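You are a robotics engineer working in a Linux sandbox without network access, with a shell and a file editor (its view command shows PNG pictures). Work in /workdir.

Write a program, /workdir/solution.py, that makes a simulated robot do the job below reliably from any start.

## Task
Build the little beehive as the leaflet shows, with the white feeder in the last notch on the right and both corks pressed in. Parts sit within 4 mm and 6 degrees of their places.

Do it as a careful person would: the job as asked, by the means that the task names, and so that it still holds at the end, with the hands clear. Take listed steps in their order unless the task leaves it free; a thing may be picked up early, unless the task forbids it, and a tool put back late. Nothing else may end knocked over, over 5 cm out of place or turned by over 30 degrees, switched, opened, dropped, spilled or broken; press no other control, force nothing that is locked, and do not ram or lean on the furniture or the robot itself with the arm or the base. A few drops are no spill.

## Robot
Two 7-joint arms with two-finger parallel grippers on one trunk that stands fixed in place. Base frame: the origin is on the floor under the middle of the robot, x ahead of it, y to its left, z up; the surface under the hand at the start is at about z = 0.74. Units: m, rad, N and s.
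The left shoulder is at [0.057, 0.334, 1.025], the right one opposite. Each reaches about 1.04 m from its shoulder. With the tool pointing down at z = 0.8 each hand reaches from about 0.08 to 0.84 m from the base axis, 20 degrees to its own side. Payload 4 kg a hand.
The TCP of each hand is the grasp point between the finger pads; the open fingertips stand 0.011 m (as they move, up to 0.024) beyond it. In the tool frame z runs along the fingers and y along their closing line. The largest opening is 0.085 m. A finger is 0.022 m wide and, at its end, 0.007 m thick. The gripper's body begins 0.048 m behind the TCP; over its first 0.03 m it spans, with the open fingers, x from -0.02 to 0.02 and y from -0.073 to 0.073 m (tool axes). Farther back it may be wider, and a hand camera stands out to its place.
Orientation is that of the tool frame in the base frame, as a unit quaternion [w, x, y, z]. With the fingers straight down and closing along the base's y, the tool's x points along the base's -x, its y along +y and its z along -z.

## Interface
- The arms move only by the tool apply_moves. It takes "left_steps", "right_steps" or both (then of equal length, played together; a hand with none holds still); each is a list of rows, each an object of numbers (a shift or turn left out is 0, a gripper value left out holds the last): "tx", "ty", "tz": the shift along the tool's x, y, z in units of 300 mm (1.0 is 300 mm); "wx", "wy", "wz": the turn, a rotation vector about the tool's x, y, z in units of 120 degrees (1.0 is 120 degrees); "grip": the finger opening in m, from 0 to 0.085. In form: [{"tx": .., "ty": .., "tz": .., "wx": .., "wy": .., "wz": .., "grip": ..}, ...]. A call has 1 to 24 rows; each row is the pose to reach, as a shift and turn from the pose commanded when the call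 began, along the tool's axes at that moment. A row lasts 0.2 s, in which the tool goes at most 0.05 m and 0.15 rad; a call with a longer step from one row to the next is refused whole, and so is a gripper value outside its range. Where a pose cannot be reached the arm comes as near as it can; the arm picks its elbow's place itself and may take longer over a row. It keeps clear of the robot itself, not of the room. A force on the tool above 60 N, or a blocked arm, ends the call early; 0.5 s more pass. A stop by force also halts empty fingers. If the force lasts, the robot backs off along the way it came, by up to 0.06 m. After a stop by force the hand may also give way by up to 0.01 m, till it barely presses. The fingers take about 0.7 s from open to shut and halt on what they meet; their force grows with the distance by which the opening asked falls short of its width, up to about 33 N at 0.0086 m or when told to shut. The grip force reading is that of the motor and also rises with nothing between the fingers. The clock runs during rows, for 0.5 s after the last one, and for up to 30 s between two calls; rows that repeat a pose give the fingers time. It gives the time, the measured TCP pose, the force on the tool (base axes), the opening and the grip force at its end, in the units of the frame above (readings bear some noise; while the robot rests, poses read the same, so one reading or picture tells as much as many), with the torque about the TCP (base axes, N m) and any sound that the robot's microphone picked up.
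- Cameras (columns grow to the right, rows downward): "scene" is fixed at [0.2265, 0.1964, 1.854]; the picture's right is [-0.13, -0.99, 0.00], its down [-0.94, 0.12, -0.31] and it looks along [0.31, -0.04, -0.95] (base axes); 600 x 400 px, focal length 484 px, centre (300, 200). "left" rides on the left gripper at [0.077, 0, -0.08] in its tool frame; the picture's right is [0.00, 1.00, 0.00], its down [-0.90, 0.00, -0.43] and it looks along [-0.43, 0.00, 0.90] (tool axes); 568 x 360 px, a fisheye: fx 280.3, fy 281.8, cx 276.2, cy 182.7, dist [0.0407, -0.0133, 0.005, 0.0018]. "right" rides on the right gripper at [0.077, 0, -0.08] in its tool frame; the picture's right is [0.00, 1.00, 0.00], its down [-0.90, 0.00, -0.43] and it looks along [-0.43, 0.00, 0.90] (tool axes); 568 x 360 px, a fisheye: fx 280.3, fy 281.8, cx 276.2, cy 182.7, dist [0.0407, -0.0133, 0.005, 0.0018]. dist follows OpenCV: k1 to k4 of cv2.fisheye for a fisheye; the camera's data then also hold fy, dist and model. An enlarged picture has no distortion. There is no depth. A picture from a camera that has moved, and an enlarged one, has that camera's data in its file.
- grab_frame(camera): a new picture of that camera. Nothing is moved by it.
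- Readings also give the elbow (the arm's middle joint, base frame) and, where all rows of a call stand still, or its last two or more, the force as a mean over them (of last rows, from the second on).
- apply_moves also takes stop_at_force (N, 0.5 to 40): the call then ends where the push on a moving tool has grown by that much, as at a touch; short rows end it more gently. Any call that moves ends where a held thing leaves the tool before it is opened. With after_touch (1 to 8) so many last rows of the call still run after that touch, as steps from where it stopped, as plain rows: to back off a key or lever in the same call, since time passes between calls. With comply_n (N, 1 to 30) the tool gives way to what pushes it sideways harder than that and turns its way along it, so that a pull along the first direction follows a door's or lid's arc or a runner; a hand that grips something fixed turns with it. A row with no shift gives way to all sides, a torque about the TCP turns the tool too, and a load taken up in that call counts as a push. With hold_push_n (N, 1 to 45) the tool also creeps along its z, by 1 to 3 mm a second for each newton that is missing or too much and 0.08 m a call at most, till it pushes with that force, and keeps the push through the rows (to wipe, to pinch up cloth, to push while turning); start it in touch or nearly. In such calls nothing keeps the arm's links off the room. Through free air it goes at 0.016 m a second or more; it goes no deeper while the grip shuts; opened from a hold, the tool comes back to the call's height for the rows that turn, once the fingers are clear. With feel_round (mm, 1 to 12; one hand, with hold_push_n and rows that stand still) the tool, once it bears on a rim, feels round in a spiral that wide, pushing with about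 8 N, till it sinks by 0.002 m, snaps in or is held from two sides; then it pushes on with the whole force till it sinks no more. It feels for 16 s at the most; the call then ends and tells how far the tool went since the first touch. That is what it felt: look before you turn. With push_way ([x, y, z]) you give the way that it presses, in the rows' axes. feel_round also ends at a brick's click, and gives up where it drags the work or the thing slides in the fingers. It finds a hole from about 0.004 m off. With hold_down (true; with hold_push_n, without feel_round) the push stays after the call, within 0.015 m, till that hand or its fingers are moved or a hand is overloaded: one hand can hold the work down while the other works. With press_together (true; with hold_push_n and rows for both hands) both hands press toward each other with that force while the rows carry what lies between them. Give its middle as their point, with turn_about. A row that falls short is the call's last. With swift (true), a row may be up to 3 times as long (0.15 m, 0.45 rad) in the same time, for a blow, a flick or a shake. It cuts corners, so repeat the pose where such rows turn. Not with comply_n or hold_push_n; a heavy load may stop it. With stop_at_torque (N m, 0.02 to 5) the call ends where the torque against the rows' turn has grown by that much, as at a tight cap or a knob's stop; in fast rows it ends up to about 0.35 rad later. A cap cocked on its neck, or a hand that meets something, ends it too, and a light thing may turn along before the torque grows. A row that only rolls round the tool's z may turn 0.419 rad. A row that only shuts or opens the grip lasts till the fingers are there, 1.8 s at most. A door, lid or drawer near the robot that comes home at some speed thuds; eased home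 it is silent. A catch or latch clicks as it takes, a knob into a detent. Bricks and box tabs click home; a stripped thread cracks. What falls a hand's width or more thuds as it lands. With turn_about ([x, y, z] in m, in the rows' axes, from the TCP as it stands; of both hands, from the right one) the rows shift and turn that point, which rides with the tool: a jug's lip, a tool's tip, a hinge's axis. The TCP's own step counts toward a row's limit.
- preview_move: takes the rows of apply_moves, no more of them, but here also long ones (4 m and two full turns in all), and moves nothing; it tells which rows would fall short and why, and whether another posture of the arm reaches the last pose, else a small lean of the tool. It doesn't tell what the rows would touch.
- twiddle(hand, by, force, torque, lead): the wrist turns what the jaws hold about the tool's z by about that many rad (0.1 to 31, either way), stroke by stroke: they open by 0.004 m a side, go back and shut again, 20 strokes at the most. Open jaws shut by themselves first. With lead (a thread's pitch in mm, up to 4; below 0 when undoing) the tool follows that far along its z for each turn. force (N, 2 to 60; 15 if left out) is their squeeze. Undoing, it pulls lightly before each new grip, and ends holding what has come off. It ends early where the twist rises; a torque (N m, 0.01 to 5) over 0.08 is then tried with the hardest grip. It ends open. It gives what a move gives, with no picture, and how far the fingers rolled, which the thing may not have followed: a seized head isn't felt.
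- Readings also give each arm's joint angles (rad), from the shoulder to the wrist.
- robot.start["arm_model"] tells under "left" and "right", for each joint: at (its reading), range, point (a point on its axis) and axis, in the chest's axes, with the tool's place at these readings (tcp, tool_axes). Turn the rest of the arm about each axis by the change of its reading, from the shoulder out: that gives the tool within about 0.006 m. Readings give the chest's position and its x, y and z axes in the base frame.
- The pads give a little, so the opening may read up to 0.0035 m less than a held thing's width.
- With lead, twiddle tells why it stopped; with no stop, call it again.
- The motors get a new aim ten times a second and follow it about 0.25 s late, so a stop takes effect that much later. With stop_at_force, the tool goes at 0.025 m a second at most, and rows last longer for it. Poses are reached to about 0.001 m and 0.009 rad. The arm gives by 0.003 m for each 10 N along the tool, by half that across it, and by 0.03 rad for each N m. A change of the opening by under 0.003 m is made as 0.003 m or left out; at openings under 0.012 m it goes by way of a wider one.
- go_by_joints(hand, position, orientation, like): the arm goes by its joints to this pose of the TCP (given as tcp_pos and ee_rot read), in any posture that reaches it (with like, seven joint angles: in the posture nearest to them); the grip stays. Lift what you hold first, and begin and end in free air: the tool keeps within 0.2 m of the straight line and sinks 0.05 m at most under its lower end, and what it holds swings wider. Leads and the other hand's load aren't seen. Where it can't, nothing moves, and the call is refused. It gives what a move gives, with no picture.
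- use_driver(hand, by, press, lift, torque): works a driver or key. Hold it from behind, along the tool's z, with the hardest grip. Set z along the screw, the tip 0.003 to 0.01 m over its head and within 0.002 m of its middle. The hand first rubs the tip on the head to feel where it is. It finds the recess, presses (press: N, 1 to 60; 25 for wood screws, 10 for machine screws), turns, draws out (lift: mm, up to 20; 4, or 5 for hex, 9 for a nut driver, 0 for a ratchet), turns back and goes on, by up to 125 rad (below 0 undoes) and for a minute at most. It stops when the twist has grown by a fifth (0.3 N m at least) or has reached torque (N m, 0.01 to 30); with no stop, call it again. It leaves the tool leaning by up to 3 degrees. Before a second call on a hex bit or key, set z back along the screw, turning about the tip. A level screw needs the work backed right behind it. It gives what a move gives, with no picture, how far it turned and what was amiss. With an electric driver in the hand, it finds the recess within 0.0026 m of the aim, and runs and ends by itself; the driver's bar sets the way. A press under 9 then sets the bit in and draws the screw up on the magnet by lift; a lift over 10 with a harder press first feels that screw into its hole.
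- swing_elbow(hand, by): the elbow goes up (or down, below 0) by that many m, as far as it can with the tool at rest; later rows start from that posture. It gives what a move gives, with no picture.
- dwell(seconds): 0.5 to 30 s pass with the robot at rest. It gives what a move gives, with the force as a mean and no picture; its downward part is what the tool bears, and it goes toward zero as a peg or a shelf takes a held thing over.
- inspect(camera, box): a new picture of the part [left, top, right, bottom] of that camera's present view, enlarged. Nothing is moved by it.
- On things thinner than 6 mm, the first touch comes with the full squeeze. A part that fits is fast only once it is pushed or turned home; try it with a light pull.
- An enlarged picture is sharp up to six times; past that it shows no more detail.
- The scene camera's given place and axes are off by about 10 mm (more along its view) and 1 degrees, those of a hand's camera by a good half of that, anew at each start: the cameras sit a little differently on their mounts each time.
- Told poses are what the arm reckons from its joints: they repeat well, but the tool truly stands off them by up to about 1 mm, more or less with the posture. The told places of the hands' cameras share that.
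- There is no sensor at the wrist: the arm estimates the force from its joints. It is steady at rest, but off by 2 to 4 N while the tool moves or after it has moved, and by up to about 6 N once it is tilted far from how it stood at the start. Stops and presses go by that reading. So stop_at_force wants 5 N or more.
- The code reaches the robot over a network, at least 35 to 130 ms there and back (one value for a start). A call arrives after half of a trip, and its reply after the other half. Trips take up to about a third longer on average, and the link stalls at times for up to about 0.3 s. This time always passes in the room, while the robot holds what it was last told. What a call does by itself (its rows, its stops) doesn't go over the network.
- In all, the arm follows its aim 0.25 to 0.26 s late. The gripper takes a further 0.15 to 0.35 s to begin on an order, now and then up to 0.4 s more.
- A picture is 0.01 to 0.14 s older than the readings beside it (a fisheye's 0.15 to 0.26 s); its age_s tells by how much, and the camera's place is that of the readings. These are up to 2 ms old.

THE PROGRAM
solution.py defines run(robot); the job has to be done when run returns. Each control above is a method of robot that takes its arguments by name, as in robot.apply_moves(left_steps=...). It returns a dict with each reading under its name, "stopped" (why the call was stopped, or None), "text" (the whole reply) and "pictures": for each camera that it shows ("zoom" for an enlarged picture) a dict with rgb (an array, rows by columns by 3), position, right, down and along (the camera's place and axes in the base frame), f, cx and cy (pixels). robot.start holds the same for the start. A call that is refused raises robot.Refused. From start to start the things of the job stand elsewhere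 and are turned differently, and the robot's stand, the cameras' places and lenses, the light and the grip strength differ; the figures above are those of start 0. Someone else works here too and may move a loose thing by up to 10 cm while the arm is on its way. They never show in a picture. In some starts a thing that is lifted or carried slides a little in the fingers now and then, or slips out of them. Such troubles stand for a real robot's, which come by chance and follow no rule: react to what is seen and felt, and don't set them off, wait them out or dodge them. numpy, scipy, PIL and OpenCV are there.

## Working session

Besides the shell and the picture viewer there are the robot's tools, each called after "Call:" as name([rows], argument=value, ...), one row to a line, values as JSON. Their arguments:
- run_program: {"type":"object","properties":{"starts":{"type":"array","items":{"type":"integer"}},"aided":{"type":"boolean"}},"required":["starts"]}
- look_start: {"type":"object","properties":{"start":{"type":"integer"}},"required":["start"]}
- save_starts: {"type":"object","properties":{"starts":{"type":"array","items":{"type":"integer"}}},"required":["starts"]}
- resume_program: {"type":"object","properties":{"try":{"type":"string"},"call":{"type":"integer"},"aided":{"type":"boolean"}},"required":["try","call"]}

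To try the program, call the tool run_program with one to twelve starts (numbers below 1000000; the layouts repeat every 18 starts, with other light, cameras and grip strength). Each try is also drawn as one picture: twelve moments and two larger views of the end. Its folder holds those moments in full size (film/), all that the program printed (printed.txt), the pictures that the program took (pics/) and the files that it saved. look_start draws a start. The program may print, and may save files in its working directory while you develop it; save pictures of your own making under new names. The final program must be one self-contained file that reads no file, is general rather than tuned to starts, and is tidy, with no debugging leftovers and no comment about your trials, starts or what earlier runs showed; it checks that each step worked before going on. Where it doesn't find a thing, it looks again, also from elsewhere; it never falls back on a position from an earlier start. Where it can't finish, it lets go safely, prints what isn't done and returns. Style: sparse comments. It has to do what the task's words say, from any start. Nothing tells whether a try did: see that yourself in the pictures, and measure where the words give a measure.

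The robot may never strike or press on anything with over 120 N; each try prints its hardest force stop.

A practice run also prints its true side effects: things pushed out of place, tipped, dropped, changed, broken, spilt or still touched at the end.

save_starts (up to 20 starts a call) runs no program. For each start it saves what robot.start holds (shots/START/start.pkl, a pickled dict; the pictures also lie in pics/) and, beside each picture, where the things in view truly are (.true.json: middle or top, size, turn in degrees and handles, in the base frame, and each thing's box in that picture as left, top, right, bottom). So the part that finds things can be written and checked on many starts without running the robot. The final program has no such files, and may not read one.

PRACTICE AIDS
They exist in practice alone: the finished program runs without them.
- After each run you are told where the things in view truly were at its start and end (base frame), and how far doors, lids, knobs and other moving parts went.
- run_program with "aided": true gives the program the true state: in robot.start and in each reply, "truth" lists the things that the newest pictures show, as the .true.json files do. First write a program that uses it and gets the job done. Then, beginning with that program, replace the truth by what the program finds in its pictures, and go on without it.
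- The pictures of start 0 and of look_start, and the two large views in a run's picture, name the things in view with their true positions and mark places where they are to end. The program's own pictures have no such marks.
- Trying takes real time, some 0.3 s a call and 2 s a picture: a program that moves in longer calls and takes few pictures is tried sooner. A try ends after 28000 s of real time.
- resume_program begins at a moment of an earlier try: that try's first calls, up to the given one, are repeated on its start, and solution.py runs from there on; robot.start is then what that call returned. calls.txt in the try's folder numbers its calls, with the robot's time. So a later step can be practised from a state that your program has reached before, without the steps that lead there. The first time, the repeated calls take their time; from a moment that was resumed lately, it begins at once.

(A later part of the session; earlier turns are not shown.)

```bash
cd /workdir && cat src/d_find.py src/f_bench.py
```

```text
# ---------------------------------------------------------------- finding the things

COUNTS = {"floor": 1, "roof": 1, "screen": 1, "stand": 1, "feeder": 1, "frame": 5, "front": 1, "rack": 1, "back": 1,
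          "side": 2, "strip": 1, "gate": 1, "post": 4, "cork": 2}
WALLS, HANGERS, FIXTURES = ("side", "back", "front"), ("frame", "feeder"), ("stand", "rack", "strip")
HOLDS = [*(("stand", kind, at(x, 0, 96)) for kind in HANGERS for x in range(-100, 101, 40)),
         *(("rack", kind, at(0, y, 6)) for kind in WALLS for y in (-75, -25, 25, 75)),
         *(("strip", "post", at(x, 0, 30)) for x in STRIP_SOCKETS),
         ("strip", "gate", at(STRIP_SLOT - 1.55, 0, 8, PI / 2))]
LEVEL = (0.005, 0.005, 0.001, 0.004, 0.004, 0.05)
FREE = (0.005, 0.005, 0.005, 0.08, 0.08, 0.08)
CLOSE, SEEN, SURE = 0.4, 0.48, 0.66


def spins(count, span=2 * PI, tilt=(0, 0, 0)):
    return [rot(EZ * span * k / count) @ rot(tilt) for k in range(count)]


def resting(shape, rotations, height=0):
    return [pose(np.r_[-(R @ shape.middle)[:2], TABLE + height * MM - (shape.corners @ R[2]).min()], R) for R in rotations]


def usual_rests(kind, shape):
    rotations = {"post": spins(6, PI / 2) + spins(30, PI, EX * PI / 2), "cork": spins(1), "floor": spins(90),
                 "gate": spins(24, tilt=-EX * PI / 2) + spins(24, tilt=EX * 1.29) + spins(24, tilt=EY * PI / 2),
                 "stand": spins(90)}.get(kind, spins(45, PI))
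    return resting(shape, rotations, 6 if kind in WALLS else 16 if kind in HANGERS else 0)


def odd_rests(kind, shape):
    if kind not in ("post", "gate"):
        return []
    leans = [R @ roll for tilt in np.arange(0.17, 1.6, 0.17) for R in spins(int(30 * np.sin(tilt)), tilt=EX * tilt)
             for roll in (spins(2, PI / 2) if kind == "post" else spins(2))]
    return resting(shape, leans) + resting(shape, spins(30, tilt=EX * PI / 2), DECK)


def guesses(kind, known):
    """Poses that follow from a known holder, or from the things in it."""
    return ([b.T @ T for holder, part, T in HOLDS if part == kind for b in known if b.kind == holder]
            + [levelled(b.T @ inv(T))
               for holder, part, T in HOLDS if holder == kind != "strip" for b in known if b.kind == part])


def look_alikes(body):
    """Poses in which the body has much the same outline."""
    def about(R, *point):
        return at(*point) @ pose(R=R) @ inv(at(*point))
    flip = rot(EX * PI)
    if body.kind == "post":
        turns = [F @ pose(R=R) for F in (np.eye(4), about(flip, 0, 0, 60), about(flip, 0, 0, 53)) for R in spins(4)]
    elif body.kind == "gate":
        turns = [about(F @ R, 0, -1.5, 34) for F in (np.eye(3), flip) for R in spins(2)]
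    else:
        turns = [pose(R=R) for R in spins(2 if body.kind in ("floor", "front", "strip", "stand") else 1)]
    return [shifted(body.T @ T, EZ * (body.bottom - body.put(body.T @ T).bottom)) for T in turns]


def belief_in(body, free=False):
    if free:
        return Belief(body, FREE)
    if body.kind in WALLS:
        return Belief(body, (0.005, 0.005, 0.001, 0.08, 0.004, 0.05), body.T[:3, :3], body.T[:3, 3])
    return Belief(body, (0.005, 0.005, 0.001, 0.02, 0.02, 0.08) if body.kind in ("post", "gate") else LEVEL)


def nearby(body, others, far=0.12):
    return [b for b in others if b is not body and norm(b.middle - body.middle) < b.shape.radius + body.shape.radius + far]


def telltale(body, views, others):
    """How well the pictures bear out the landing board, which tells the floor's front from its back."""
    if body.kind != "floor":
        return 0.0
    points = apply(body.T, SHAPES["floor"].face[SHAPES["floor"].tint == YELLOW])
    votes = np.concatenate([v.tinted(points[None], YELLOW)[0][v.sees(points, [body, *others])] for v in views])
    return (votes - 0.3).sum() / (len(votes) + 10)


def settle(body, views, others, wide=1.0, free=False):
    """Brings a rough pose onto the pictures, and picks the best of its look-alikes."""
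    near = nearby(body, others)
    views = best_views(body, views, near, 5)
    shift, swing = wide * max(0.004, 0.06 * body.shape.radius), wide * np.clip(0.006 / body.shape.radius, 0.05, 0.15)
    axes, spread = rot(EZ * yaw_of(body.T)), np.array([shift, shift, 0, 0.07 * (body.kind in WALLS), 0, swing])
    if free:
        axes, spread = body.T[:3, :3], np.array([shift, shift, shift, swing, swing, 0.25])
    elif body.kind == "post" and body.T[2, 2] > 0.9:
        spread[5] = 0.25
    twist = 0.07 * EX if body.kind in WALLS else 0.5 * EZ if spread[5] == 0.25 else None
    trials = {}
    for start in [body.T] if twist is None else [body.T, body.T @ turn(twist), body.T @ turn(-twist)]:
        if any(trial.quality > SURE + 0.06 for trial in trials):
            break
        rough = body.put(start)
        polish(rough, views, near, spread, axes, first=900)
        poses = look_alikes(rough) if quality(rough, views, near) > 0.2 else []
        for trial in map(body.put, poses):
            if len(poses) > 1:
                polish(trial, views, near, 0.4 * spread, axes, rounds=3)
            fit([belief_in(trial, free)], views, near, (2.5, 1.5, 1.2))
            marks = evidence(trial, views, near)
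            trial.quality = marks.sum() / (len(marks) + 8)
            trials[trial] = (marks + 0.4 * telltale(trial, views, near) - 0.4).sum()
    best = max(trials, key=lambda t: (t.quality > CLOSE, trials[t]), default=body.put(body.T))
    body.T, body.quality = best.T, best.quality
    return body


def absent(body, views, others):
    """Whether the pictures show other colours where the body should be."""
    votes = [view.tinted(apply(body.T, body.shape.face[None, rows]), body.shape.tint[rows])[0]
             for view in views for rows in [view.faces_of(body, others)] if len(rows) > 15]
    return bool(votes) and np.concatenate(votes).mean() < 0.5 and quality(body, views, others) < 0.25


def clashes(body, others):
    points = apply(body.T, thin(body.shape.face - 0.002 * body.shape.normal, 150))
    for other in nearby(body, others, 0):
        local = apply(inv(other.T), points)
        alike = other.kind == body.kind or {other.kind, body.kind} <= {*WALLS} or {other.kind, body.kind} <= {*HANGERS}
        if alike and (np.abs(local - other.shape.middle) < other.shape.half).all(1).mean() > 0.15:
            return True
        if other.shape.inside(local).mean() > 0.15:
            return True
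    return body.bottom < TABLE - 0.005


def search(kind, count, views, known, shape=None, hints=()):
    """Finds up to count more things of a kind among the known ones."""
    shape, trials = shape or SHAPES[kind], []

    def chosen(least):
        found = []
        for trial in sorted(trials, key=lambda t: -t.quality):
            if trial.quality > least and len(found) < count and not clashes(trial, found):
                found.append(trial)
        return found

    def attempt(poses, wide=1.0, free=False):
        for T in poses:
            trial, others = Body(kind, T, shape), known + chosen(SURE)
            if len(chosen(SURE)) < count and not clashes(trial, others if wide < 1 else chosen(SURE)):
                if not clashes(settle(trial, views, others, wide, free), others):
                    trials.append(trial)
    attempt([b.T for b in hints if b.kind == kind] + guesses(kind, known), 0.6)
    for rests in (usual_rests(kind, shape), odd_rests(kind, shape)):
        if rests and len(chosen(SURE)) < count:
            space = ColourSpace(views, known + chosen(SURE), set(shape.tint.tolist()))
            attempt(space.propose(shape, rests, 2 * (count - len(chosen(SURE))) + 3), free=len(rests) > 200)
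    note("search", kind, [round(float(t.quality), 2) for t in trials if t.quality])  # DEV
    return chosen(SEEN)


def align(views, known, built):
    """Evens out the arms' small errors between the pictures."""
    sure = [belief_in(b) for b in known if b.quality > SEEN and b.kind not in ("post", "gate") and b not in built]
    fit(sure, views, known, (3, 2, 1.5, 1.2), {view: (0.0015, 0.003) for view in views})


def search_all(views, known, built=(), hints=()):
    """Adds what the pictures show of the missing things to the known ones."""
    def missing(kind):
        return COUNTS[kind] - sum(b.kind == kind for b in known)
    for kind in [*COUNTS, "rack", "stand", *WALLS, *HANGERS]:
        if kind == "stand" and missing(kind) and missing("frame") == 5 and missing("feeder"):
            hung = [Body("frame" if x < 100 else "feeder", at(x, 0, 96)) for x in range(-100, 101, 40)]
            load = [Body(kind, np.eye(4)), *hung]
            for stand in search(kind, 1, views, known, Group(load)):
                carry(load, stand.T)
                known += load
                for body in hung:
                    if settle(body, views, known, 0.3).quality < SEEN:
                        known.remove(body)
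        if kind in ("front", "gate"):
            align(views, known, built)
        if missing(kind):
            known += search(kind, missing(kind), views, known, hints=hints)


def survey_ground(views, known):
    """Blocks round whatever else stands on or behind the table, and spots well inside the table's rim."""
    space = ColourSpace(views, known, {TOP, ANY}, 0.008)
    solid = (space.share[TOP][:5].mean(0) < 0.22) & (space.share[ANY][:5].min(0) > 0.5) & (space.inland > 0.01)
    for body in known:
        local = apply(inv(body.T), space.spots(solid)) - body.shape.middle
        solid[solid] = (np.abs(local) > body.shape.half + 0.015).any(1)
    patches, count = ndimage.label(ndimage.binary_closing(ndimage.binary_opening(solid, np.ones((3, 3))), np.ones((7, 7))))
    boxes = block(OTHER, (space.spots(space.inland > 0)[:, 0].max() / MM + 10, 1400), 1000, (0, 350))
    for k in range(count):
        x, y, _ = space.spots(patches == k + 1).T / MM
        if np.ptp(y) < 220 or x.min() < np.median([b.middle[0] for b in known]) + 0.1:
            boxes += block(OTHER, (x.min() - 15, x.max() + 15), (y.min() - 15, y.max() + 15), (0, 150))
            continue
        # The wide one is the leaflet, which leans back.
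        for row, step in itertools.product(np.arange(y.min(), y.max() + 30, 60), range(5)):
            foot = x[np.abs(y - row) < 40].min()
            boxes += block(OTHER, (foot + 30 * step, 1400), around(row, 30), (0, 55 * (step + 1)))
    lattice = np.zeros(solid.shape, bool)
    lattice[::4, ::4] = True
    return Body("clutter", pose(EZ * TABLE), Shape(boxes, pitch=0)), space.spots(lattice & (space.inland > 0.08))


def floor_in(view, T):
    """The floor's pose in the camera's own frame, if this picture shows it well."""
    body = Body("floor", T)
    if view.sees(apply(T, thin(body.shape.face, 80)), []).mean() < 0.55:
        return None
    polish(body, [view], [], [0.009, 0.009, 0.004, 0, 0, 0.03], rounds=6, first=900)
    fit([Belief(body, [0.02] * 6)], [view], reaches=(4, 3, 2, 1.5, 1, 1))
    return inv(view.T) @ body.T if quality(body, [view]) > 0.55 else None


def find_floor(views):
    """A rough pose of the floor, from pictures whose cameras are not yet calibrated."""
    for T in ColourSpace(views, [], {WOOD, YELLOW}).propose(SHAPES["floor"], usual_rests("floor", SHAPES["floor"]), 3):
        for view in best_views(Body("floor", T), views, [], 3):
            seen = floor_in(view, T)
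            if seen is not None:
                return max(look_alikes(Body("floor", view.T @ seen)), key=lambda P: telltale(Body("floor", P), views, []))
    return None


def calibrate(camera, rolled, others, floor):
    """Learns the camera's mount from pictures of the floor; those in rolled differ only by a roll of the wrist."""
    rolled, others = ([(v.told, T) for v in group for T in [floor_in(v, floor)] if T is not None]
                      for group in (rolled, others))
    if len(rolled) < 2:
        return None

    def unpack(x):
        return (pose(x[:3], rot(x[3:6])), pose([x[6], x[7], TABLE], rot(EZ * x[8])), pose(x[9:12], rot(x[12:])))

    def misfit(x):
        mount, place, sag = unpack(x)
        errors = [x[:6] / 0.01, x[9:] / np.repeat([0.001, 0.003], 3)]
        for group, seen_at, doubt in ((rolled, place @ sag, (0.0002, 0.0015)), (others, place, (0.0015, 0.004))):
            for told, T in group:
                D = inv(seen_at) @ told @ mount @ T
                errors.append(np.r_[D[:3, 3], rotvec(D)] / np.repeat(doubt, 3))
        return np.concatenate(errors)
    start = np.r_[np.zeros(6), floor[:2, 3], yaw_of(floor), np.zeros(6)]
    result = least_squares(misfit, start, loss="soft_l1", x_scale=0.001)
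    camera.mount, place, _ = unpack(result.x)
    note("calibrated", len(rolled), len(others), (result.x * 1000).round(1), result.fun.std().round(2))  # DEV
    return place


# ---------------------------------------------------------------- the bench

LOOKOUTS = {"left": ((0.2, 0.62), (0.5, 0.62), (0.74, 0.52), (0.76, 0.28), (0.52, 0.4), (0.33, 0.36), (0.22, 0.12),
                     (0.42, 0.08), (0.62, 0.12)),
            "right": ((0.28, -0.54), (0.56, -0.5), (0.46, -0.3), (0.28, -0.16), (0.66, -0.14))}
TABLE_TOP = Body("table", pose(EZ * TABLE), Shape(block(OTHER, (-300, 1300), 1000, (-100, 0)), pitch=0))
OPEN = 0.085


class Bench:
    """The two arms, and what their cameras have shown of the things on the table."""

    def __init__(self, robot):
        readings = dict(robot.start)
        self.arms = [Arm(robot, readings, name) for name in HANDS]
        self.things, self.hive, self.spots, self.recounted = [], [], [], False
        self.clutter = TABLE_TOP.put(pose(EZ * (TABLE + 0.16)))

    def other(self, arm):
        return self.arms[arm is self.arms[0]]

    def loose(self, kind):
        return [b for b in self.things if b.kind == kind and b not in self.hive]

    def without(self, *bodies):
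        return [b for b in self.things if b not in bodies]

    def robot_parts(self, arm):
        other = self.other(arm)
        return [arm.column, other.column, *other.bodies(other.rest)]

    def park(self, arm):
        if np.abs(arm.joints - arm.rest)[:6].max() > 0.45:
            arm.travel(arm.forward(arm.rest)[0], [TABLE_TOP, self.clutter, *self.things])

    def go(self, arm, T, part=None):
        self.park(self.other(arm))
        load = part and part.put(inv(arm.pose) @ part.T)
        arm.travel(T, [TABLE_TOP, self.clutter, *self.robot_parts(arm), *self.without(part)], load)

    def look(self, arm):
        return arm.look(self.other(arm).bodies(self.other(arm).joints))

    def look_from(self, arm, spots):
        views = []
        for spot in spots:
            eye = np.array([*spot, 1.2])
            R = arm.facing(eye, 0.35)
            T = pose(eye - R @ LENS, R)
            if arm.solve(T) is not None and room(hand_at(T, OPEN), [self.clutter, *self.robot_parts(arm)]) > 0.04:
                self.go(arm, T)
                views.append(self.look(arm))
        return views

    def rolled_views(self, arm, floor):
        R = arm.facing(floor[:3, 3], 0.25)
        q = arm.solve(pose(floor[:3, 3] - 0.25 * R[:, 2], R))
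        views = []
        for q[6] in (2.1, 0.7, -0.7, -2.1):
            self.go(arm, arm.forward(q)[0])
            views.append(self.look(arm))
        return views

    def survey(self):
        """Calibrates both cameras on the floor and finds everything on the table."""
        views, floor = [], None
        for arm in self.arms:
            for shift in ((0, 0), (0.04, -0.06), (-0.03, 0.06)):
                own = self.look_from(arm, np.add(LOOKOUTS[arm.name], shift))
                arm.camera.balance([v.rgb for v in own])
                floor = find_floor(own) if floor is None else floor
                rolled = [] if floor is None else self.rolled_views(arm, floor)
                floor = calibrate(arm.camera, rolled, own, floor) if rolled else None
                keep("camera", arm.name, arm.camera.mount, arm.camera.cast, floor)  # DEV
                if floor is not None:
                    break
            else:
                raise Trouble("the floor was not found")
            views += own + rolled
        search_all(views, self.things)
        self.hive = self.loose("floor")
        if self.missing():
            views = self.recount(views=views)
        self.clutter, self.spots = survey_ground(views, self.things)
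        keep("ground", list(zip(self.clutter.shape.lo, self.clutter.shape.hi, self.clutter.shape.colours)), self.spots)  # DEV

    def missing(self):
        return [kind for kind, count in COUNTS.items() if sum(b.kind == kind for b in self.things) < count]

    def forget_absent(self, views):
        """Drops the loose things that the pictures show not to be where they were."""
        gone = [b for b in self.without(*self.hive) if absent(b, views, self.without(b))]
        note("absent", [b.kind for b in gone]) if gone else None  # DEV
        self.things = self.without(*gone)
        return gone

    def find_hive(self, views):
        if not self.hive:
            return
        whole, rest = joined(self.hive), self.without(*self.hive)
        if absent(whole, views, rest) or len(best_views(whole, views, rest, 3)) == 3:
            found = [whole] if settle(whole, views, rest).quality > SEEN else search("floor", 1, views, rest, whole.shape)
            if found:
                carry(self.hive, found[0].T)

    def measure_hive(self, arm, tool):
        """Measures the hive with an empty hand, for a part that will hide it."""
        self.go(arm, backed(tool, 0.04))
        whole = joined(self.hive)
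        if settle(whole, [self.look(arm)], self.without(*self.hive), 0.3).quality < SEEN - 0.1:
            self.recount(whole.middle)
            raise Trouble("the hive is not where it was")
        note("hive", whole.quality, *shown(whole.T, self.hive[0].T))  # DEV
        carry(self.hive, whole.T)

    def find_anew(self, part, near=None, *poses):
        self.things, self.hive = self.without(part), [b for b in self.hive if b is not part]
        self.recount(part.middle if near is None else near, hints=[part, *map(part.put, poses)])

    def recount(self, near=None, views=(), hints=()):
        """Looks anew for what has moved or is missing: round a point first, then from all over."""
        rounds = [[(arm, np.add(LOOKOUTS[arm.name], shift)) for arm in self.arms] for shift in ((0.04, 0.07), (-0.04, -0.07))]
        if near is not None:
            ring = near[:2] + np.array([(-0.16, 0), (-0.03, 0.14), (0.1, 0.02), (-0.03, -0.14), (-0.02, 0)])
            rounds.insert(0, [(self.arms[int(near[1] < -0.05)], ring)])
        views, self.recounted = list(views), True
        for arm, spots in itertools.chain(*rounds):
            views += self.look_from(arm, spots)
            self.forget_absent(views)
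            self.find_hive(views)
            search_all(views, self.things, self.hive, hints)
            self.hive = self.hive or self.loose("floor")
            note("recount", self.missing())  # DEV
            if not self.missing():
                break
        return views
```

```bash
cd /workdir && cat src/e_arm.py src/g_plan.py src/z_dev.py
```

```text
# ---------------------------------------------------------------- the arms

ZOOM = [101, 75, 451, 275]
LENS = np.array([0.077, 0, -0.08])
TOUCH = 7.0


class Trouble(Exception):
    """A step did not work as planned."""


class Lost(Trouble):
    """A part is not where it was thought to be."""


class Slipped(Lost):
    """A part has left the fingers."""


def clearance(points, slack, bodies, far=0.06):
    """The least distance from the points, each less its slack, to the bodies."""
    middle = points.mean(0)
    spread = np.linalg.norm(points - middle, axis=1).max() + slack.max()
    for body in bodies:
        if norm(body.middle - middle) < spread + body.shape.radius + far:
            local = apply(inv(body.T), points)
            near = (np.abs(local - body.shape.middle) < body.shape.half + max(far, 0) + slack[:, None]).all(1)
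            if near.any():
                far = min(far, (body.shape.distance(local[near]) - slack[near]).min())
    return far


def room(body, bodies, far=0.06):
    return clearance(apply(body.T, body.shape.skin), body.shape.slack, bodies, far)


def backed(T, far):
    return shifted(T, -far * T[:3, 2])


def between(A, B, share):
    return pose(A[:3, 3] + share * (B[:3, 3] - A[:3, 3]), A[:3, :3] @ rot(share * rotvec(inv(A) @ B)))


def limb(a, b):
    z = unit(b - a)
    x = unit(np.cross(EY + 0.01 * EX, z))
    return Body("arm", pose(a, np.c_[x, np.cross(z, x), z]), Shape(block(OTHER, 52, 52, (-50, norm(b - a) / MM + 50)), pitch=0))


class Arm:
    def __init__(self, robot, readings, name):
        self.robot, self.readings, self.name = robot, readings, name
        self.side, self.camera = 1 if name == "left" else -1, Camera()
        model = readings["arm_model"][name]
        chest = pose(readings["chest position"], np.array(readings["chest axes"]).T)
        self.limits, self.zero = np.array(model["range"]), np.array(model["at"])
        self.points = apply(chest, np.array(model["point"]))
        self.axes = unit(np.array(model["axis"]) @ chest[:3, :3].T)
        self.tool = chest @ pose(model["tcp"], rot(rotvec(np.array(model["tool_axes"]).T)))
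        self.upright, points, axes = self.forward(np.zeros(7))
        self.signs = np.sign(axes.sum(1))
        self.shoulder = np.r_[points[0, :2], points[1, 2]]
        self.offset = self.upright[1, 3] - self.shoulder[1]
        self.lengths = np.diff([points[1, 2], points[3, 2], points[5, 2], self.upright[2, 3]])
        self.column = limb(self.shoulder - 0.3 * EZ, self.shoulder)
        self.commanded, self.heard = self.pose, ""

    @property
    def pose(self):
        w, *xyz = self.readings[f"{self.name}_ee_rot"]
        return pose(self.readings[f"{self.name}_tcp_pos"], Rotation.from_quat([*xyz, w]).as_matrix())

    @property
    def joints(self):
        return np.array(self.readings[f"{self.name}_joint angles"])

    @property
    def opening(self):
        return self.readings[f"{self.name}_opening"]

    @property
    def force(self):
        return np.array(self.readings[f"{self.name}_contact_force"])

    def forward(self, q):
        T, points, axes = np.eye(4), [], []
        for point, axis, angle in zip(self.points, self.axes, q - self.zero):
            points.append(apply(T, point))
            axes.append(T[:3, :3] @ axis)
            R = rot(axis * angle)
            T = T @ pose(point - R @ point, R)
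        return T @ self.tool, np.array(points), np.array(axes)

    def solve(self, T, joints=7):
        """The joint angles for a tool pose with the elbow up, or None if one of the first so many is out of range."""
        upper, fore, hand = self.lengths
        x, y, z = T[:3, 3] - hand * T[:3, 2] - self.shoulder
        out = np.sqrt(max(x * x + y * y - self.offset ** 2, 0))
        bend = np.arccos(np.clip((out * out + z * z - upper ** 2 - fore ** 2) / (2 * upper * fore), -1, 1))
        if out < 0.1 or not 0.3 < bend < self.limits[3, 1] - 0.06:
            return None
        heading = np.arctan2(y, x) - np.arctan2(self.offset, out)
        lean = np.arctan2(out, z) - np.arctan2(fore * np.sin(bend), upper + fore * np.cos(bend))
        M = rot(-EY * (lean + bend)) @ rot(-EZ * heading) @ T[:3, :3] @ self.upright[:3, :3].T
        sign = -1 if M[0, 2] < -0.7 * abs(M[1, 2]) else 1
        q = self.signs * [heading, lean, 0, bend, np.arctan2(sign * M[1, 2], sign * M[0, 2]),
                          sign * np.arccos(np.clip(M[2, 2], -1, 1)), np.arctan2(sign * M[2, 1], -sign * M[2, 0])]
        return q if ((q > self.limits[:, 0] + 0.06) & (q < self.limits[:, 1] - 0.06))[:joints].all() else None

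    def facing(self, point, tilt):
        """The tool's axes with the fingers down, leaning away from the shoulder toward a point."""
        return rot(EZ * np.arctan2(*(point - self.shoulder)[1::-1])) @ rot(EX * PI) @ rot(EY * tilt)

    def bodies(self, q):
        T, points, _ = self.forward(q)
        return [limb(points[1], points[3]), limb(points[3], points[5]), hand_at(T, 0.085)]

    @property
    def rest(self):
        return np.array([1.25 * self.side * self.signs[0], 0, 0, 1.7, 0, 1.44, np.clip(self.joints[6], -1.6, 1.6)])

    def call(self, control, goal=None, **arguments):
        reply = getattr(self.robot, control)(**arguments)
        self.readings.update(reply)
        self.heard = str(reply.get("heard", ""))
        trace(self, control, arguments, reply)  # DEV
        if goal is not None:
            # The measured pose scatters round the commanded one, from which the next rows count.
            reached = not reply["stopped"] and not apart(goal, self.pose, 0.002 + 0.0005 * max(norm(self.force), 2), 0.03)
            self.commanded = between(goal, self.pose, 0.3 * (norm(self.force) < 6) if reached else 1)
        if "left the tool" in (reply.get("stopped") or ""):
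            raise Slipped("a part slipped out")
        return reply

    def move(self, *poses, pace=0.045, **options):
        """Goes straight from pose to pose; tells whether nothing stopped it."""
        way = [self.commanded]
        for T in poses:
            start, (far, angle) = way[-1], gap(way[-1], T)
            if far > 0.6:
                raise Trouble("too far for a straight move")
            count = int(max(far / pace, angle / 0.13)) + 1
            way += [between(start, T, (k + 1) / count) for k in range(count)]
        for leg in (way[k:k + 24] for k in range(1, len(way), 24)):
            rows = [dict(zip(("tx", "ty", "tz", "wx", "wy", "wz"), np.r_[D[:3, 3] / 0.3, rotvec(D) * 1.5 / PI].tolist()))
                    for D in inv(self.commanded) @ leg]
            if self.call("apply_moves", leg[-1], **{f"{self.name}_steps": rows}, **options)["stopped"]:
                return False
        return True

    def feel(self, *poses, pace=0.005, force=TOUCH):
        return self.move(*poses, pace=pace, stop_at_force=force)

    def grip(self, opening):
        self.call("apply_moves", **{f"{self.name}_steps": [{"grip": float(np.clip(opening, 0, 0.085))}]})

    def swing(self, goal):
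        start = self.joints
        legs = int(np.max(np.abs(goal - start) / [1.0, 1.2, 1.2, 1.5, 1.3, 1.3, 7])) + 1
        for k in range(legs):
            way = [start + (goal - start) * (k + share) / legs for share in np.linspace(0.1, 1, 10)]
            T = self.forward(way[-1])[0]
            *xyz, w = Rotation.from_matrix(T[:3, :3]).as_quat().tolist()
            try:
                free = not self.call("go_by_joints", T, hand=self.name, position=T[:3, 3].tolist(),
                                     orientation=[w, *xyz], like=way[-1].tolist())["stopped"]
            except self.robot.Refused:
                note("REFUSED", way[-1])  # DEV
                free = self.move(*(self.forward(q)[0] for q in way))
            if not free:
                raise Trouble("the arm was stopped on its way")

    def travel(self, goal, obstacles, load=None):
        """Goes up, over and down to a pose; load is the held body, posed in the tool's frame."""
        carried = [b for b in (hand_at(np.eye(4), self.opening), load) if b]

        def free(T):
            return min(room(b.put(T @ b.T), obstacles) for b in carried)

        def height(T):
            return max(0.025, min(b.put(T @ b.T).bottom for b in carried) - TABLE - 0.11)

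        def exits(T, q, joints):
            inward, least = unit((self.shoulder - T[:3, 3]) * [1, 1, 0]), min(free(T) - 0.004, 0.015)
            found, low = [(0, T, q)], self.solve(T, 0)
            for rise in (0.035, 0.07, 0.11, 0.16, 0.22):
                for pull, lean in ((0, 0), (0.03, 0), (0, 0.12), (0.06, 0), (0, 0.25), (0.1, 0), (0.06, 0.25), (0.15, 0)):
                    up = nudged(T, np.r_[rise * EZ + pull * inward, lean * np.cross(EZ, inward)], T[:3, 3])
                    high = self.solve(up, joints)
                    if high is not None and all(free(between(T, up, s)) > least for s in (0.2, 0.4, 0.7, 1)):
                        step = high[:4] - (q if low is None else low)[:4]
                        near = q + np.r_[step, 0, -(step[1] + step[3] + lean) * np.cos(q[4]), 0]
                        found.append((rise + pull + 0.3 * lean, up, high if joints == 7 else near))
                        break
            return found
        start, end, best = self.pose, self.solve(goal), None
        if end is None:
            raise Trouble("out of reach")
        far, angle = gap(start, goal)
        if far < 0.15 and angle < 0.5 and np.abs(end - self.joints).max() < 1:
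            if all(free(between(start, goal, s)) > 0.015 for s in np.linspace(0.1, 0.9, 7)):
                best = (1, start, None, None)
        routes = [] if best else itertools.product(exits(start, self.joints, 4), exits(goal, end, 7))
        for (_, up, a), (_, _, b) in sorted(routes, key=lambda r: r[0][0] + r[1][0]):
            least = 1
            for q in np.linspace(a, b, int(np.abs((b - a) * [20, 20, 10, 12, 8, 10, 4]).max()) + 2):
                T = self.forward(q)[0]
                least = min(least, height(T), free(T))
                if best and least <= best[0]:
                    break
            else:
                best = (least, up, a, b)
                if least > 0.05:
                    break
        if not best or best[0] < 0.012:
            raise Trouble("no free way for the arm")
        _, up, _, over = best
        if gap(start, up)[0] > MM and not self.move(up):
            raise Trouble("the arm was stopped on its way")
        if over is not None:
            self.swing(over)
        if apart(self.pose, goal, 0.003, 0.02) and not self.move(goal):
            raise Trouble("the arm was stopped on its way")

    def look(self, blinds=()):
        time.sleep(0.3)
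        picture = self.call("inspect", camera=self.name, box=ZOOM)["pictures"]["zoom"]
        return View(picture, self.camera, [hand_at(self.pose, self.opening, False), *blinds])


# ---------------------------------------------------------------- choosing grasps and places

HOVER, AWKWARD = 0.09, 11
DEPTHS = {"floor": 0, "screen": 6, "post": 14, "side": 120, "back": 120, "front": 120, "gate": 33.5, "frame": 100, "feeder": 100,
          "roof": 24, "cork": 8}
SLOTS = {"screen": ("floor", 2, [at(0, 0, 20)]),
         "post": ("floor", 1, [at(97 * a, 68 * b, DECK, k * PI / 2) for k, (a, b) in enumerate(CORNERS)]),
         "side": ("floor", 2, [at(x, 0, DECK, PI / 2) for x in (100, -100)]),
         "back": ("floor", 2, [at(0, 71, DECK)]),
         "front": ("floor", 1, [at(0, -71, DECK)]),
         "gate": ("front", 1, [at(0, -6.4, 0)]),
         "frame": ("floor", 2, [at(x, 0, DECK + 99.5) for x in NOTCHES[:-1]]),
         "feeder": ("floor", 2, [at(NOTCHES[-1], 0, DECK + 99.5)]),
         "roof": ("floor", 2, [at(0, 0, 122)]),
         "cork": ("roof", 4, [at(70 * s, 34 * s, 26) for s in (1, -1)])}
BERTHS = [*(("strip", "post", at(x, 0, 30) @ pose(R=R), 14) for x in STRIP_SOCKETS for R in spins(4)),
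          *(("strip", "gate", at(STRIP_SLOT, 0, 8, a) @ at(0, 1.55), 22) for a in (PI / 2, -PI / 2)),
          *(("rack", "gate", at(x, y, 7, a) @ at(0, 4.6) @ turn(EX * 0.26), 24)
            for x in (45, -45) for y in (-75, -25, 25, 75) for a in (0, PI))]

Hold = namedtuple("Hold", "cost opening joints")
Job = namedtuple("Job", "cost arm grasp part place take leave")


class Grasp:
    def __init__(self, T, width, cost):
        self.T, self.width, self.cost = T, width, cost
        self.from_behind = abs(T[0, 1]) > 0.9 and apply(T, LENS)[1] > -0.02


def pinches(point, across, width, depth, tilts, cost=0.0, base=None):
    """Grasps that close across a point, reaching depth beyond it, or down to just short of a base plane through it."""
    found = []
    for tilt, sign in itertools.product(tilts, (1, -1)):
        y, z = sign * across, rot(across * np.radians(tilt)) @ -EZ
        tip = np.array(point) + depth * z
        if base is not None:
            tip += (2 + 10.5 * norm(np.cross(z, base)) - depth * z @ base) * base
        found.append(Grasp(pose(tip * MM - fingertip(width * MM) * z, np.c_[np.cross(y, z), y, z]), width * MM, cost))
    return found


@lru_cache(None)
def grasps(kind):
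    steep, aslant = (-30, -15, 0, 15, 30), [s * a for a in (40, 50, 60, 75, 90, 105, 120, 135) for s in (1, -1)]
    if kind == "post":
        found = [g for across, side in ((EX, EY), (EY, EX)) for g in pinches(98 * EZ + 2 * side, across, 30, 14, steep)
                 + pinches(95 * EZ, across, 30, 4, aslant, 0.3) + pinches(55 * EZ, across, 30, 4, aslant, 0.5)]
    elif kind == "gate":
        found = (pinches((0, -3.1, 59), EX, 17.8, 8, range(10, 130, 10), 0, -EY)
                 + [g for y, z, tilt in ((-6.5, 59, 5), (-3.5, 62, 0), (-5, 62, -5), (-7, 62, -10))
                    for g in pinches((0, y, z), EX, 17.8, 8, [tilt], 0.5, -EY)])
        for grasp in found:
            grasp.cost += 0.7 * grasp.from_behind
        found += (pinches((0, -1.5, 56), EX, 45, 5, range(-130, 50, 10), 0.5)
                  + pinches((0, -1.5, 26), EX, 45, 4.5, (-74,), 1.5)
                  + pinches((0, -8.8, 59), EY, 17.6, 7, (*steep, *aslant), 0.3)
                  + [g for s in (1, -1) for g in pinches((14 * s, -1.5, 37), EY, 3.1, 6, s * np.arange(50, 130, 10), 1)])
    elif kind == "cork":
        found = [g for R in spins(6, PI) for g in pinches(9 * EZ, R[0], 30, 7, (*steep, -45, 45), 0, EZ)]
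    elif kind in WALLS:
        found = [g for z, depth, cost in ((78, 14, 0), (60, 14, 0.3), (85, 10, 0.5))
                 for g in pinches(z * EZ, EY, 12, depth, steep, cost)]
        for s in (1, -1):
            found += pinches((-15 * s, 0, 90), EY, 12, 8, (40 * s, 45 * s))
    elif kind == "floor":
        found = pinches((0, 57.75, 14), EY, 62.5, 9, steep)
        found += [g for s in (1, -1) for g in pinches((82 * s, 0, 14), EX, 72, 9, steep, 0.5)]
    elif kind in HANGERS:
        found = pinches(0.5 * EZ, EX, 11.8, 9, steep, 0, EZ)
    else:
        height, width = (34.5, 16) if kind == "roof" else (3.9, 11)
        found = pinches(height * EZ, EY, width, 9, steep, 0, EZ)
    part = Body(kind, np.eye(4))
    hands = [hand_at(grasp.T, grasp.width + 8 * MM) for grasp in found]
    return [grasp for grasp, hand in zip(found, hands) if min(room(hand, [part]), room(part, [hand])) > MM]


class Place:
    """Where a part is set down, in its host's frame, and the offsets (mm) at which it pauses on the way in."""

    def __init__(self, host, local, depth, stops=None, lean=np.zeros(3), fall=0):
        self.host, self.local, self.lean, self.fall = host, at(z=fall) @ local, lean, fall
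        self.stops = np.array(stops or [(0, 0, depth + more) for more in (30, 9, 3)]) * MM - fall * MM * EZ

    def aim(self, offset=(0, 0, 0)):
        T = self.host.T @ pose(offset) @ self.local
        return pose(T[:3, 3], rot(self.lean * max(0, 1 + (offset[2] - self.stops[0, 2]) / 0.06)) @ T[:3, :3])

    def rest(self, kind):
        """The part's pose once it is let go: the gate leans over in the rack's wide slots."""
        return self.aim() @ (at(0, 2.3) @ turn(EX * 0.18) if (kind, self.host.kind) == ("gate", "rack") else at(z=-self.fall))


def empty_slots(kind, hive):
    """For each slot of a kind that is still empty, the ways in which a part may sit in it."""
    holder, turns, poses = SLOTS[kind]
    host, slots = next(b for b in hive if b.kind == holder), []
    for T in poses:
        stops, falls = None, [0]
        if kind == "gate":
            # A hand that reaches over the wall has to let the gate slide the last bit.
            stops, falls = [(0, -18, 65), (0, -4, 46), (0, 0.6, 37)], [0, 16]
        elif kind in HANGERS:
            inward = -2 * round(T[0, 3] / 0.1)
            stops = [(inward, 0, 125), (inward, 0, 38), (inward / 2, 0, 22), (0, 0, 13)]
        # Over a far slot, a flat part leans toward the robot, or the wrist would be out of reach.
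        along, point = (host.T @ T)[:3, :2] @ [kind in WALLS, kind in HANGERS], (host.T @ T)[:3, 3] * [1, 1, 0]
        lean = along * (along @ np.cross(unit(point), EZ)) * np.interp(norm(point), (0.66, 0.72), (0, 0.07))
        if all(gap(host.T @ T, b.T)[0] > 0.012 for b in hive if b.kind == kind):
            slots.append([Place(host, T @ pose(R=R), DEPTHS[kind], stops, lean, fall) for R in spins(turns) for fall in falls])
    return slots


def stations(bench, part):
    """Places where a part can be set down to be taken anew."""
    places, others = [], [bench.clutter, *bench.without(part)]
    for holder, kind, T, depth in BERTHS:
        for host in bench.loose(holder) * (kind == part.kind):
            if room(part.put(host.T @ T), bench.without(part, host)) > 0.012:
                places.append(Place(host, T, depth))
    if part.kind in WALLS + HANGERS:
        return places
    rests = resting(part.shape, [R @ stable(part) for R in spins(8)])
    taken = np.full((1, 3), 9.0)
    for spot in sorted(bench.spots, key=lambda p: norm(p[:2] - [0.45, part.middle[1]])):
        if len(taken) < 6 and np.linalg.norm(taken - spot, axis=1).min() > 0.08:
            poses = [shifted(T, spot * [1, 1, 0]) for T in rests] if clearance(spot[None], np.zeros(1), others) > 0.04 else []
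            poses = [T for T in poses if room(part.put(T), others) > 0.02]
            places += [Place(TABLE_TOP, inv(TABLE_TOP.T) @ T, 2) for T in poses]
            taken = np.vstack([taken, spot]) if poses else taken
    return places


def stable(part):
    """The nearest way in which the part can rest on the bare table."""
    R = part.T[:3, :3]
    ups = np.array([rest[2, :3] for rest in usual_rests(part.kind, part.shape)] + [EX, -EX, EY, -EY] * (part.kind == "post"))
    up = R @ ups[np.argmax(ups @ R[2])]
    return rot(unit(np.cross(up, EZ)) * np.arccos(min(up[2], 1))) @ R


def holds(bench, kind, T, rise, things, among=None, top=None):
    """How each arm and grasp can reach a part at a pose and lift it."""
    found, rooms = {}, {}
    obstacles, robot_parts = [TABLE_TOP, bench.clutter, *things], lru_cache(None)(bench.robot_parts)
    for arm, grasp in itertools.product(bench.arms, grasps(kind)) if among is None else among:
        tool = T @ grasp.T
        if tool[2, 2] > -0.3:
            continue
        way = [tool, backed(tool, HOVER), shifted(tool, rise * EZ) if top is None else top @ grasp.T]
        joints = list(itertools.takewhile(lambda q: q is not None, map(arm.solve, way)))
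        if len(joints) < 3 or np.ptp(joints, axis=0).max() > 0.9 or np.abs(joints)[:, 5].min() < 0.25:
            continue
        if grasp not in rooms:
            rooms[grasp] = finger_room(way, grasp.width, obstacles)
        margin, opening = rooms[grasp]
        if margin > 0.4 * MM and all(room(hand_at(P, OPEN), robot_parts(arm)) > 0.022 for P in way):
            spare = min((joints - arm.limits[:, 0]).min(), (arm.limits[:, 1] - joints).min(), np.min(joints, 0)[3] - 0.24)
            cost = grasp.cost + 2 * (1 + tool[2, 2]) + 0.006 / (margin + MM) + 0.06 / spare
            found[arm, grasp] = Hold(cost, opening, joints[0])
    return found


def finger_room(way, width, obstacles):
    """The hand's least clearance on its way in and out, and the opening that leaves the most."""
    tool, hover, lifted = way
    most = min(room(hand_at(T, width), obstacles, 0.012) for T in (tool, between(tool, lifted, 0.5), lifted))
    best = (0, 0)
    if most > 0 and room(hand_at(hover, OPEN), obstacles) > 0.01:
        for spare in (0.024, 0.016, 0.01, 0.007, 0.004):
            if spare / 2 > best[0] < most:
                hands = [hand_at(backed(tool, far), width + spare) for far in (0, 0.02, 0.05)]
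                best = max(best, (min(room(hand, obstacles, min(most, spare / 2)) for hand in hands), width + spare))
    return best


def least_cost(found):
    return min((hold.cost for hold in found.values()), default=99)


def cheapest(jobs):
    return min(filter(None, jobs), key=lambda job: job.cost, default=None)


def pair_up(part, takes, place, leaves):
    return [Job(take.cost + leaves[key].cost + 0.05 * norm(take.joints - leaves[key].joints), *key, part, place,
                take.opening, leaves[key].opening) for key, take in takes.items() if key in leaves]


def lift_of(part):
    """How far a part has to rise to come clear of what it stands in."""
    return 0.045 if part.kind in WALLS and part.bottom < TABLE + 0.015 else DEPTHS[part.kind] * MM + 0.02


def reach(bench, kind, place, things, among=None):
    found = holds(bench, kind, place.aim(), 0, things, among, place.aim(place.stops[0]))
    # To a camera behind the gate, the front wall hides its rails.
    blind = 9 * (place.host.kind == "front")
    return {key: hold._replace(cost=hold.cost + blind * key[1].from_behind + 0.1 * place.fall) for key, hold in found.items()}


def plan(bench, parts, slots):
    """The next carry toward filling one of the slots."""
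    astray = [part for part in parts if any(gap(part.T, slot[0].aim())[0] < 0.02 for slot in slots)]
    kind, parts = parts[0].kind, astray or parts
    takes = {part: holds(bench, kind, part.T, lift_of(part), bench.without(part)) for part in parts}
    leaves = {place: reach(bench, kind, place, bench.without(*astray)) for slot in slots for place in slot}
    jobs = [[cheapest(job for place in slot for job in pair_up(part, takes[part], place, leaves[place])) for slot in slots]
            for part in parts]
    costs = np.array([[job.cost if job else 99 for job in row] for row in jobs])
    direct = cheapest(jobs[i][j] for i, j in zip(*linear_sum_assignment(costs)))
    if direct and direct.cost < AWKWARD:
        return direct
    return cheapest([direct, *(detour(bench, part, takes[part], leaves.values(), bench.without(part)) for part in parts)])


def detour(bench, part, takes, leaves, later):
    """A carry to a station from which the part can go on; later are the things that will stand around by then."""
    def again(place, among=None):
        return holds(bench, part.kind, place.rest(part.kind), lift_of(part), later, among)
    onward, best = {}, None
    places = [p for p in (stations(bench, part) if takes else []) if apart(p.rest(part.kind), part.T, 0.01, 0.3)]
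    for key, hold in itertools.chain(*(found.items() for found in leaves)):
        onward[key] = min(hold.cost, onward.get(key, np.inf))
    for _ in range(2):
        remaining = {place: min(hold.cost + onward[key] for key, hold in found.items())
                     for place in places for found in [again(place, onward)] if found}
        for place, cost in remaining.items():
            jobs = pair_up(part, takes, place, reach(bench, part.kind, place, bench.without(part), takes))
            best = cheapest([best, *(job._replace(cost=job.cost + cost) for job in jobs)])
        if best and best.cost < AWKWARD + 2:
            break
        onward = {}
        for place in sorted(remaining, key=remaining.get)[:10]:
            for key, hold in again(place).items():
                onward[key] = min(hold.cost + remaining[place], onward.get(key, np.inf))
    return best


import pickle as _pk
np.set_printoptions(precision=3, suppress=True, linewidth=220, legacy="1.25")
_LOG = open("log.txt", "w"); _KEEP = open("keep.pkl", "wb"); _N = {"pic": 0, "call": 0, "t": time.time()}
def note(*a): print(*a, file=_LOG, flush=True)
def keep(*a): _pk.dump((_N["pic"] - 1, *a), _KEEP); _KEEP.flush()
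def trace(arm, control, arguments, reply):
    _N["call"] += 1
    if control == "inspect":
        _N["pic"] += 1
        keep("view", arm.name, arm.pose, arm.opening, reply.get("truth"))
        note(f"   #{_N['call']} pic {_N['pic'] - 1}")
        return
    odd = [f"{k}={str(v)[:90]}" for k, v in reply.items() if "reach" in k]
    if reply.get("heard"): note("SOUND", repr(reply["heard"]))
    rows = arguments.get(arm.name + "_steps", [{}])
    what = "jgo" if control == "go_by_joints" else f"grip {rows[0]['grip']:.3f}" if "grip" in rows[0] else "move" + "".join(f" {k[:9]}={v}" for k, v in arguments.items() if "steps" not in k and "way" not in k)
    note(f"   #{_N['call']} {reply['clock']:.0f}s/{time.time() - _N['t']:.0f} {arm.name[0]} {what}", (arm.pose[:3, 3] * 1000).round(1), "F", arm.force, "o", arm.opening,
         *(["q", arm.joints.round(2)] if what == "jgo" else []), *(["STOP", reply["stopped"][:60]] if reply["stopped"] else []), *odd)
def shown(A, B): return ((A[:3, 3] - B[:3, 3]) * 1000).round(1), np.degrees(rotvec(A @ inv(B))).round(1)
_run = run
def run(robot):
    try: _run(robot)
    except Exception:
        import traceback; note("CRASH", traceback.format_exc()); raise
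```

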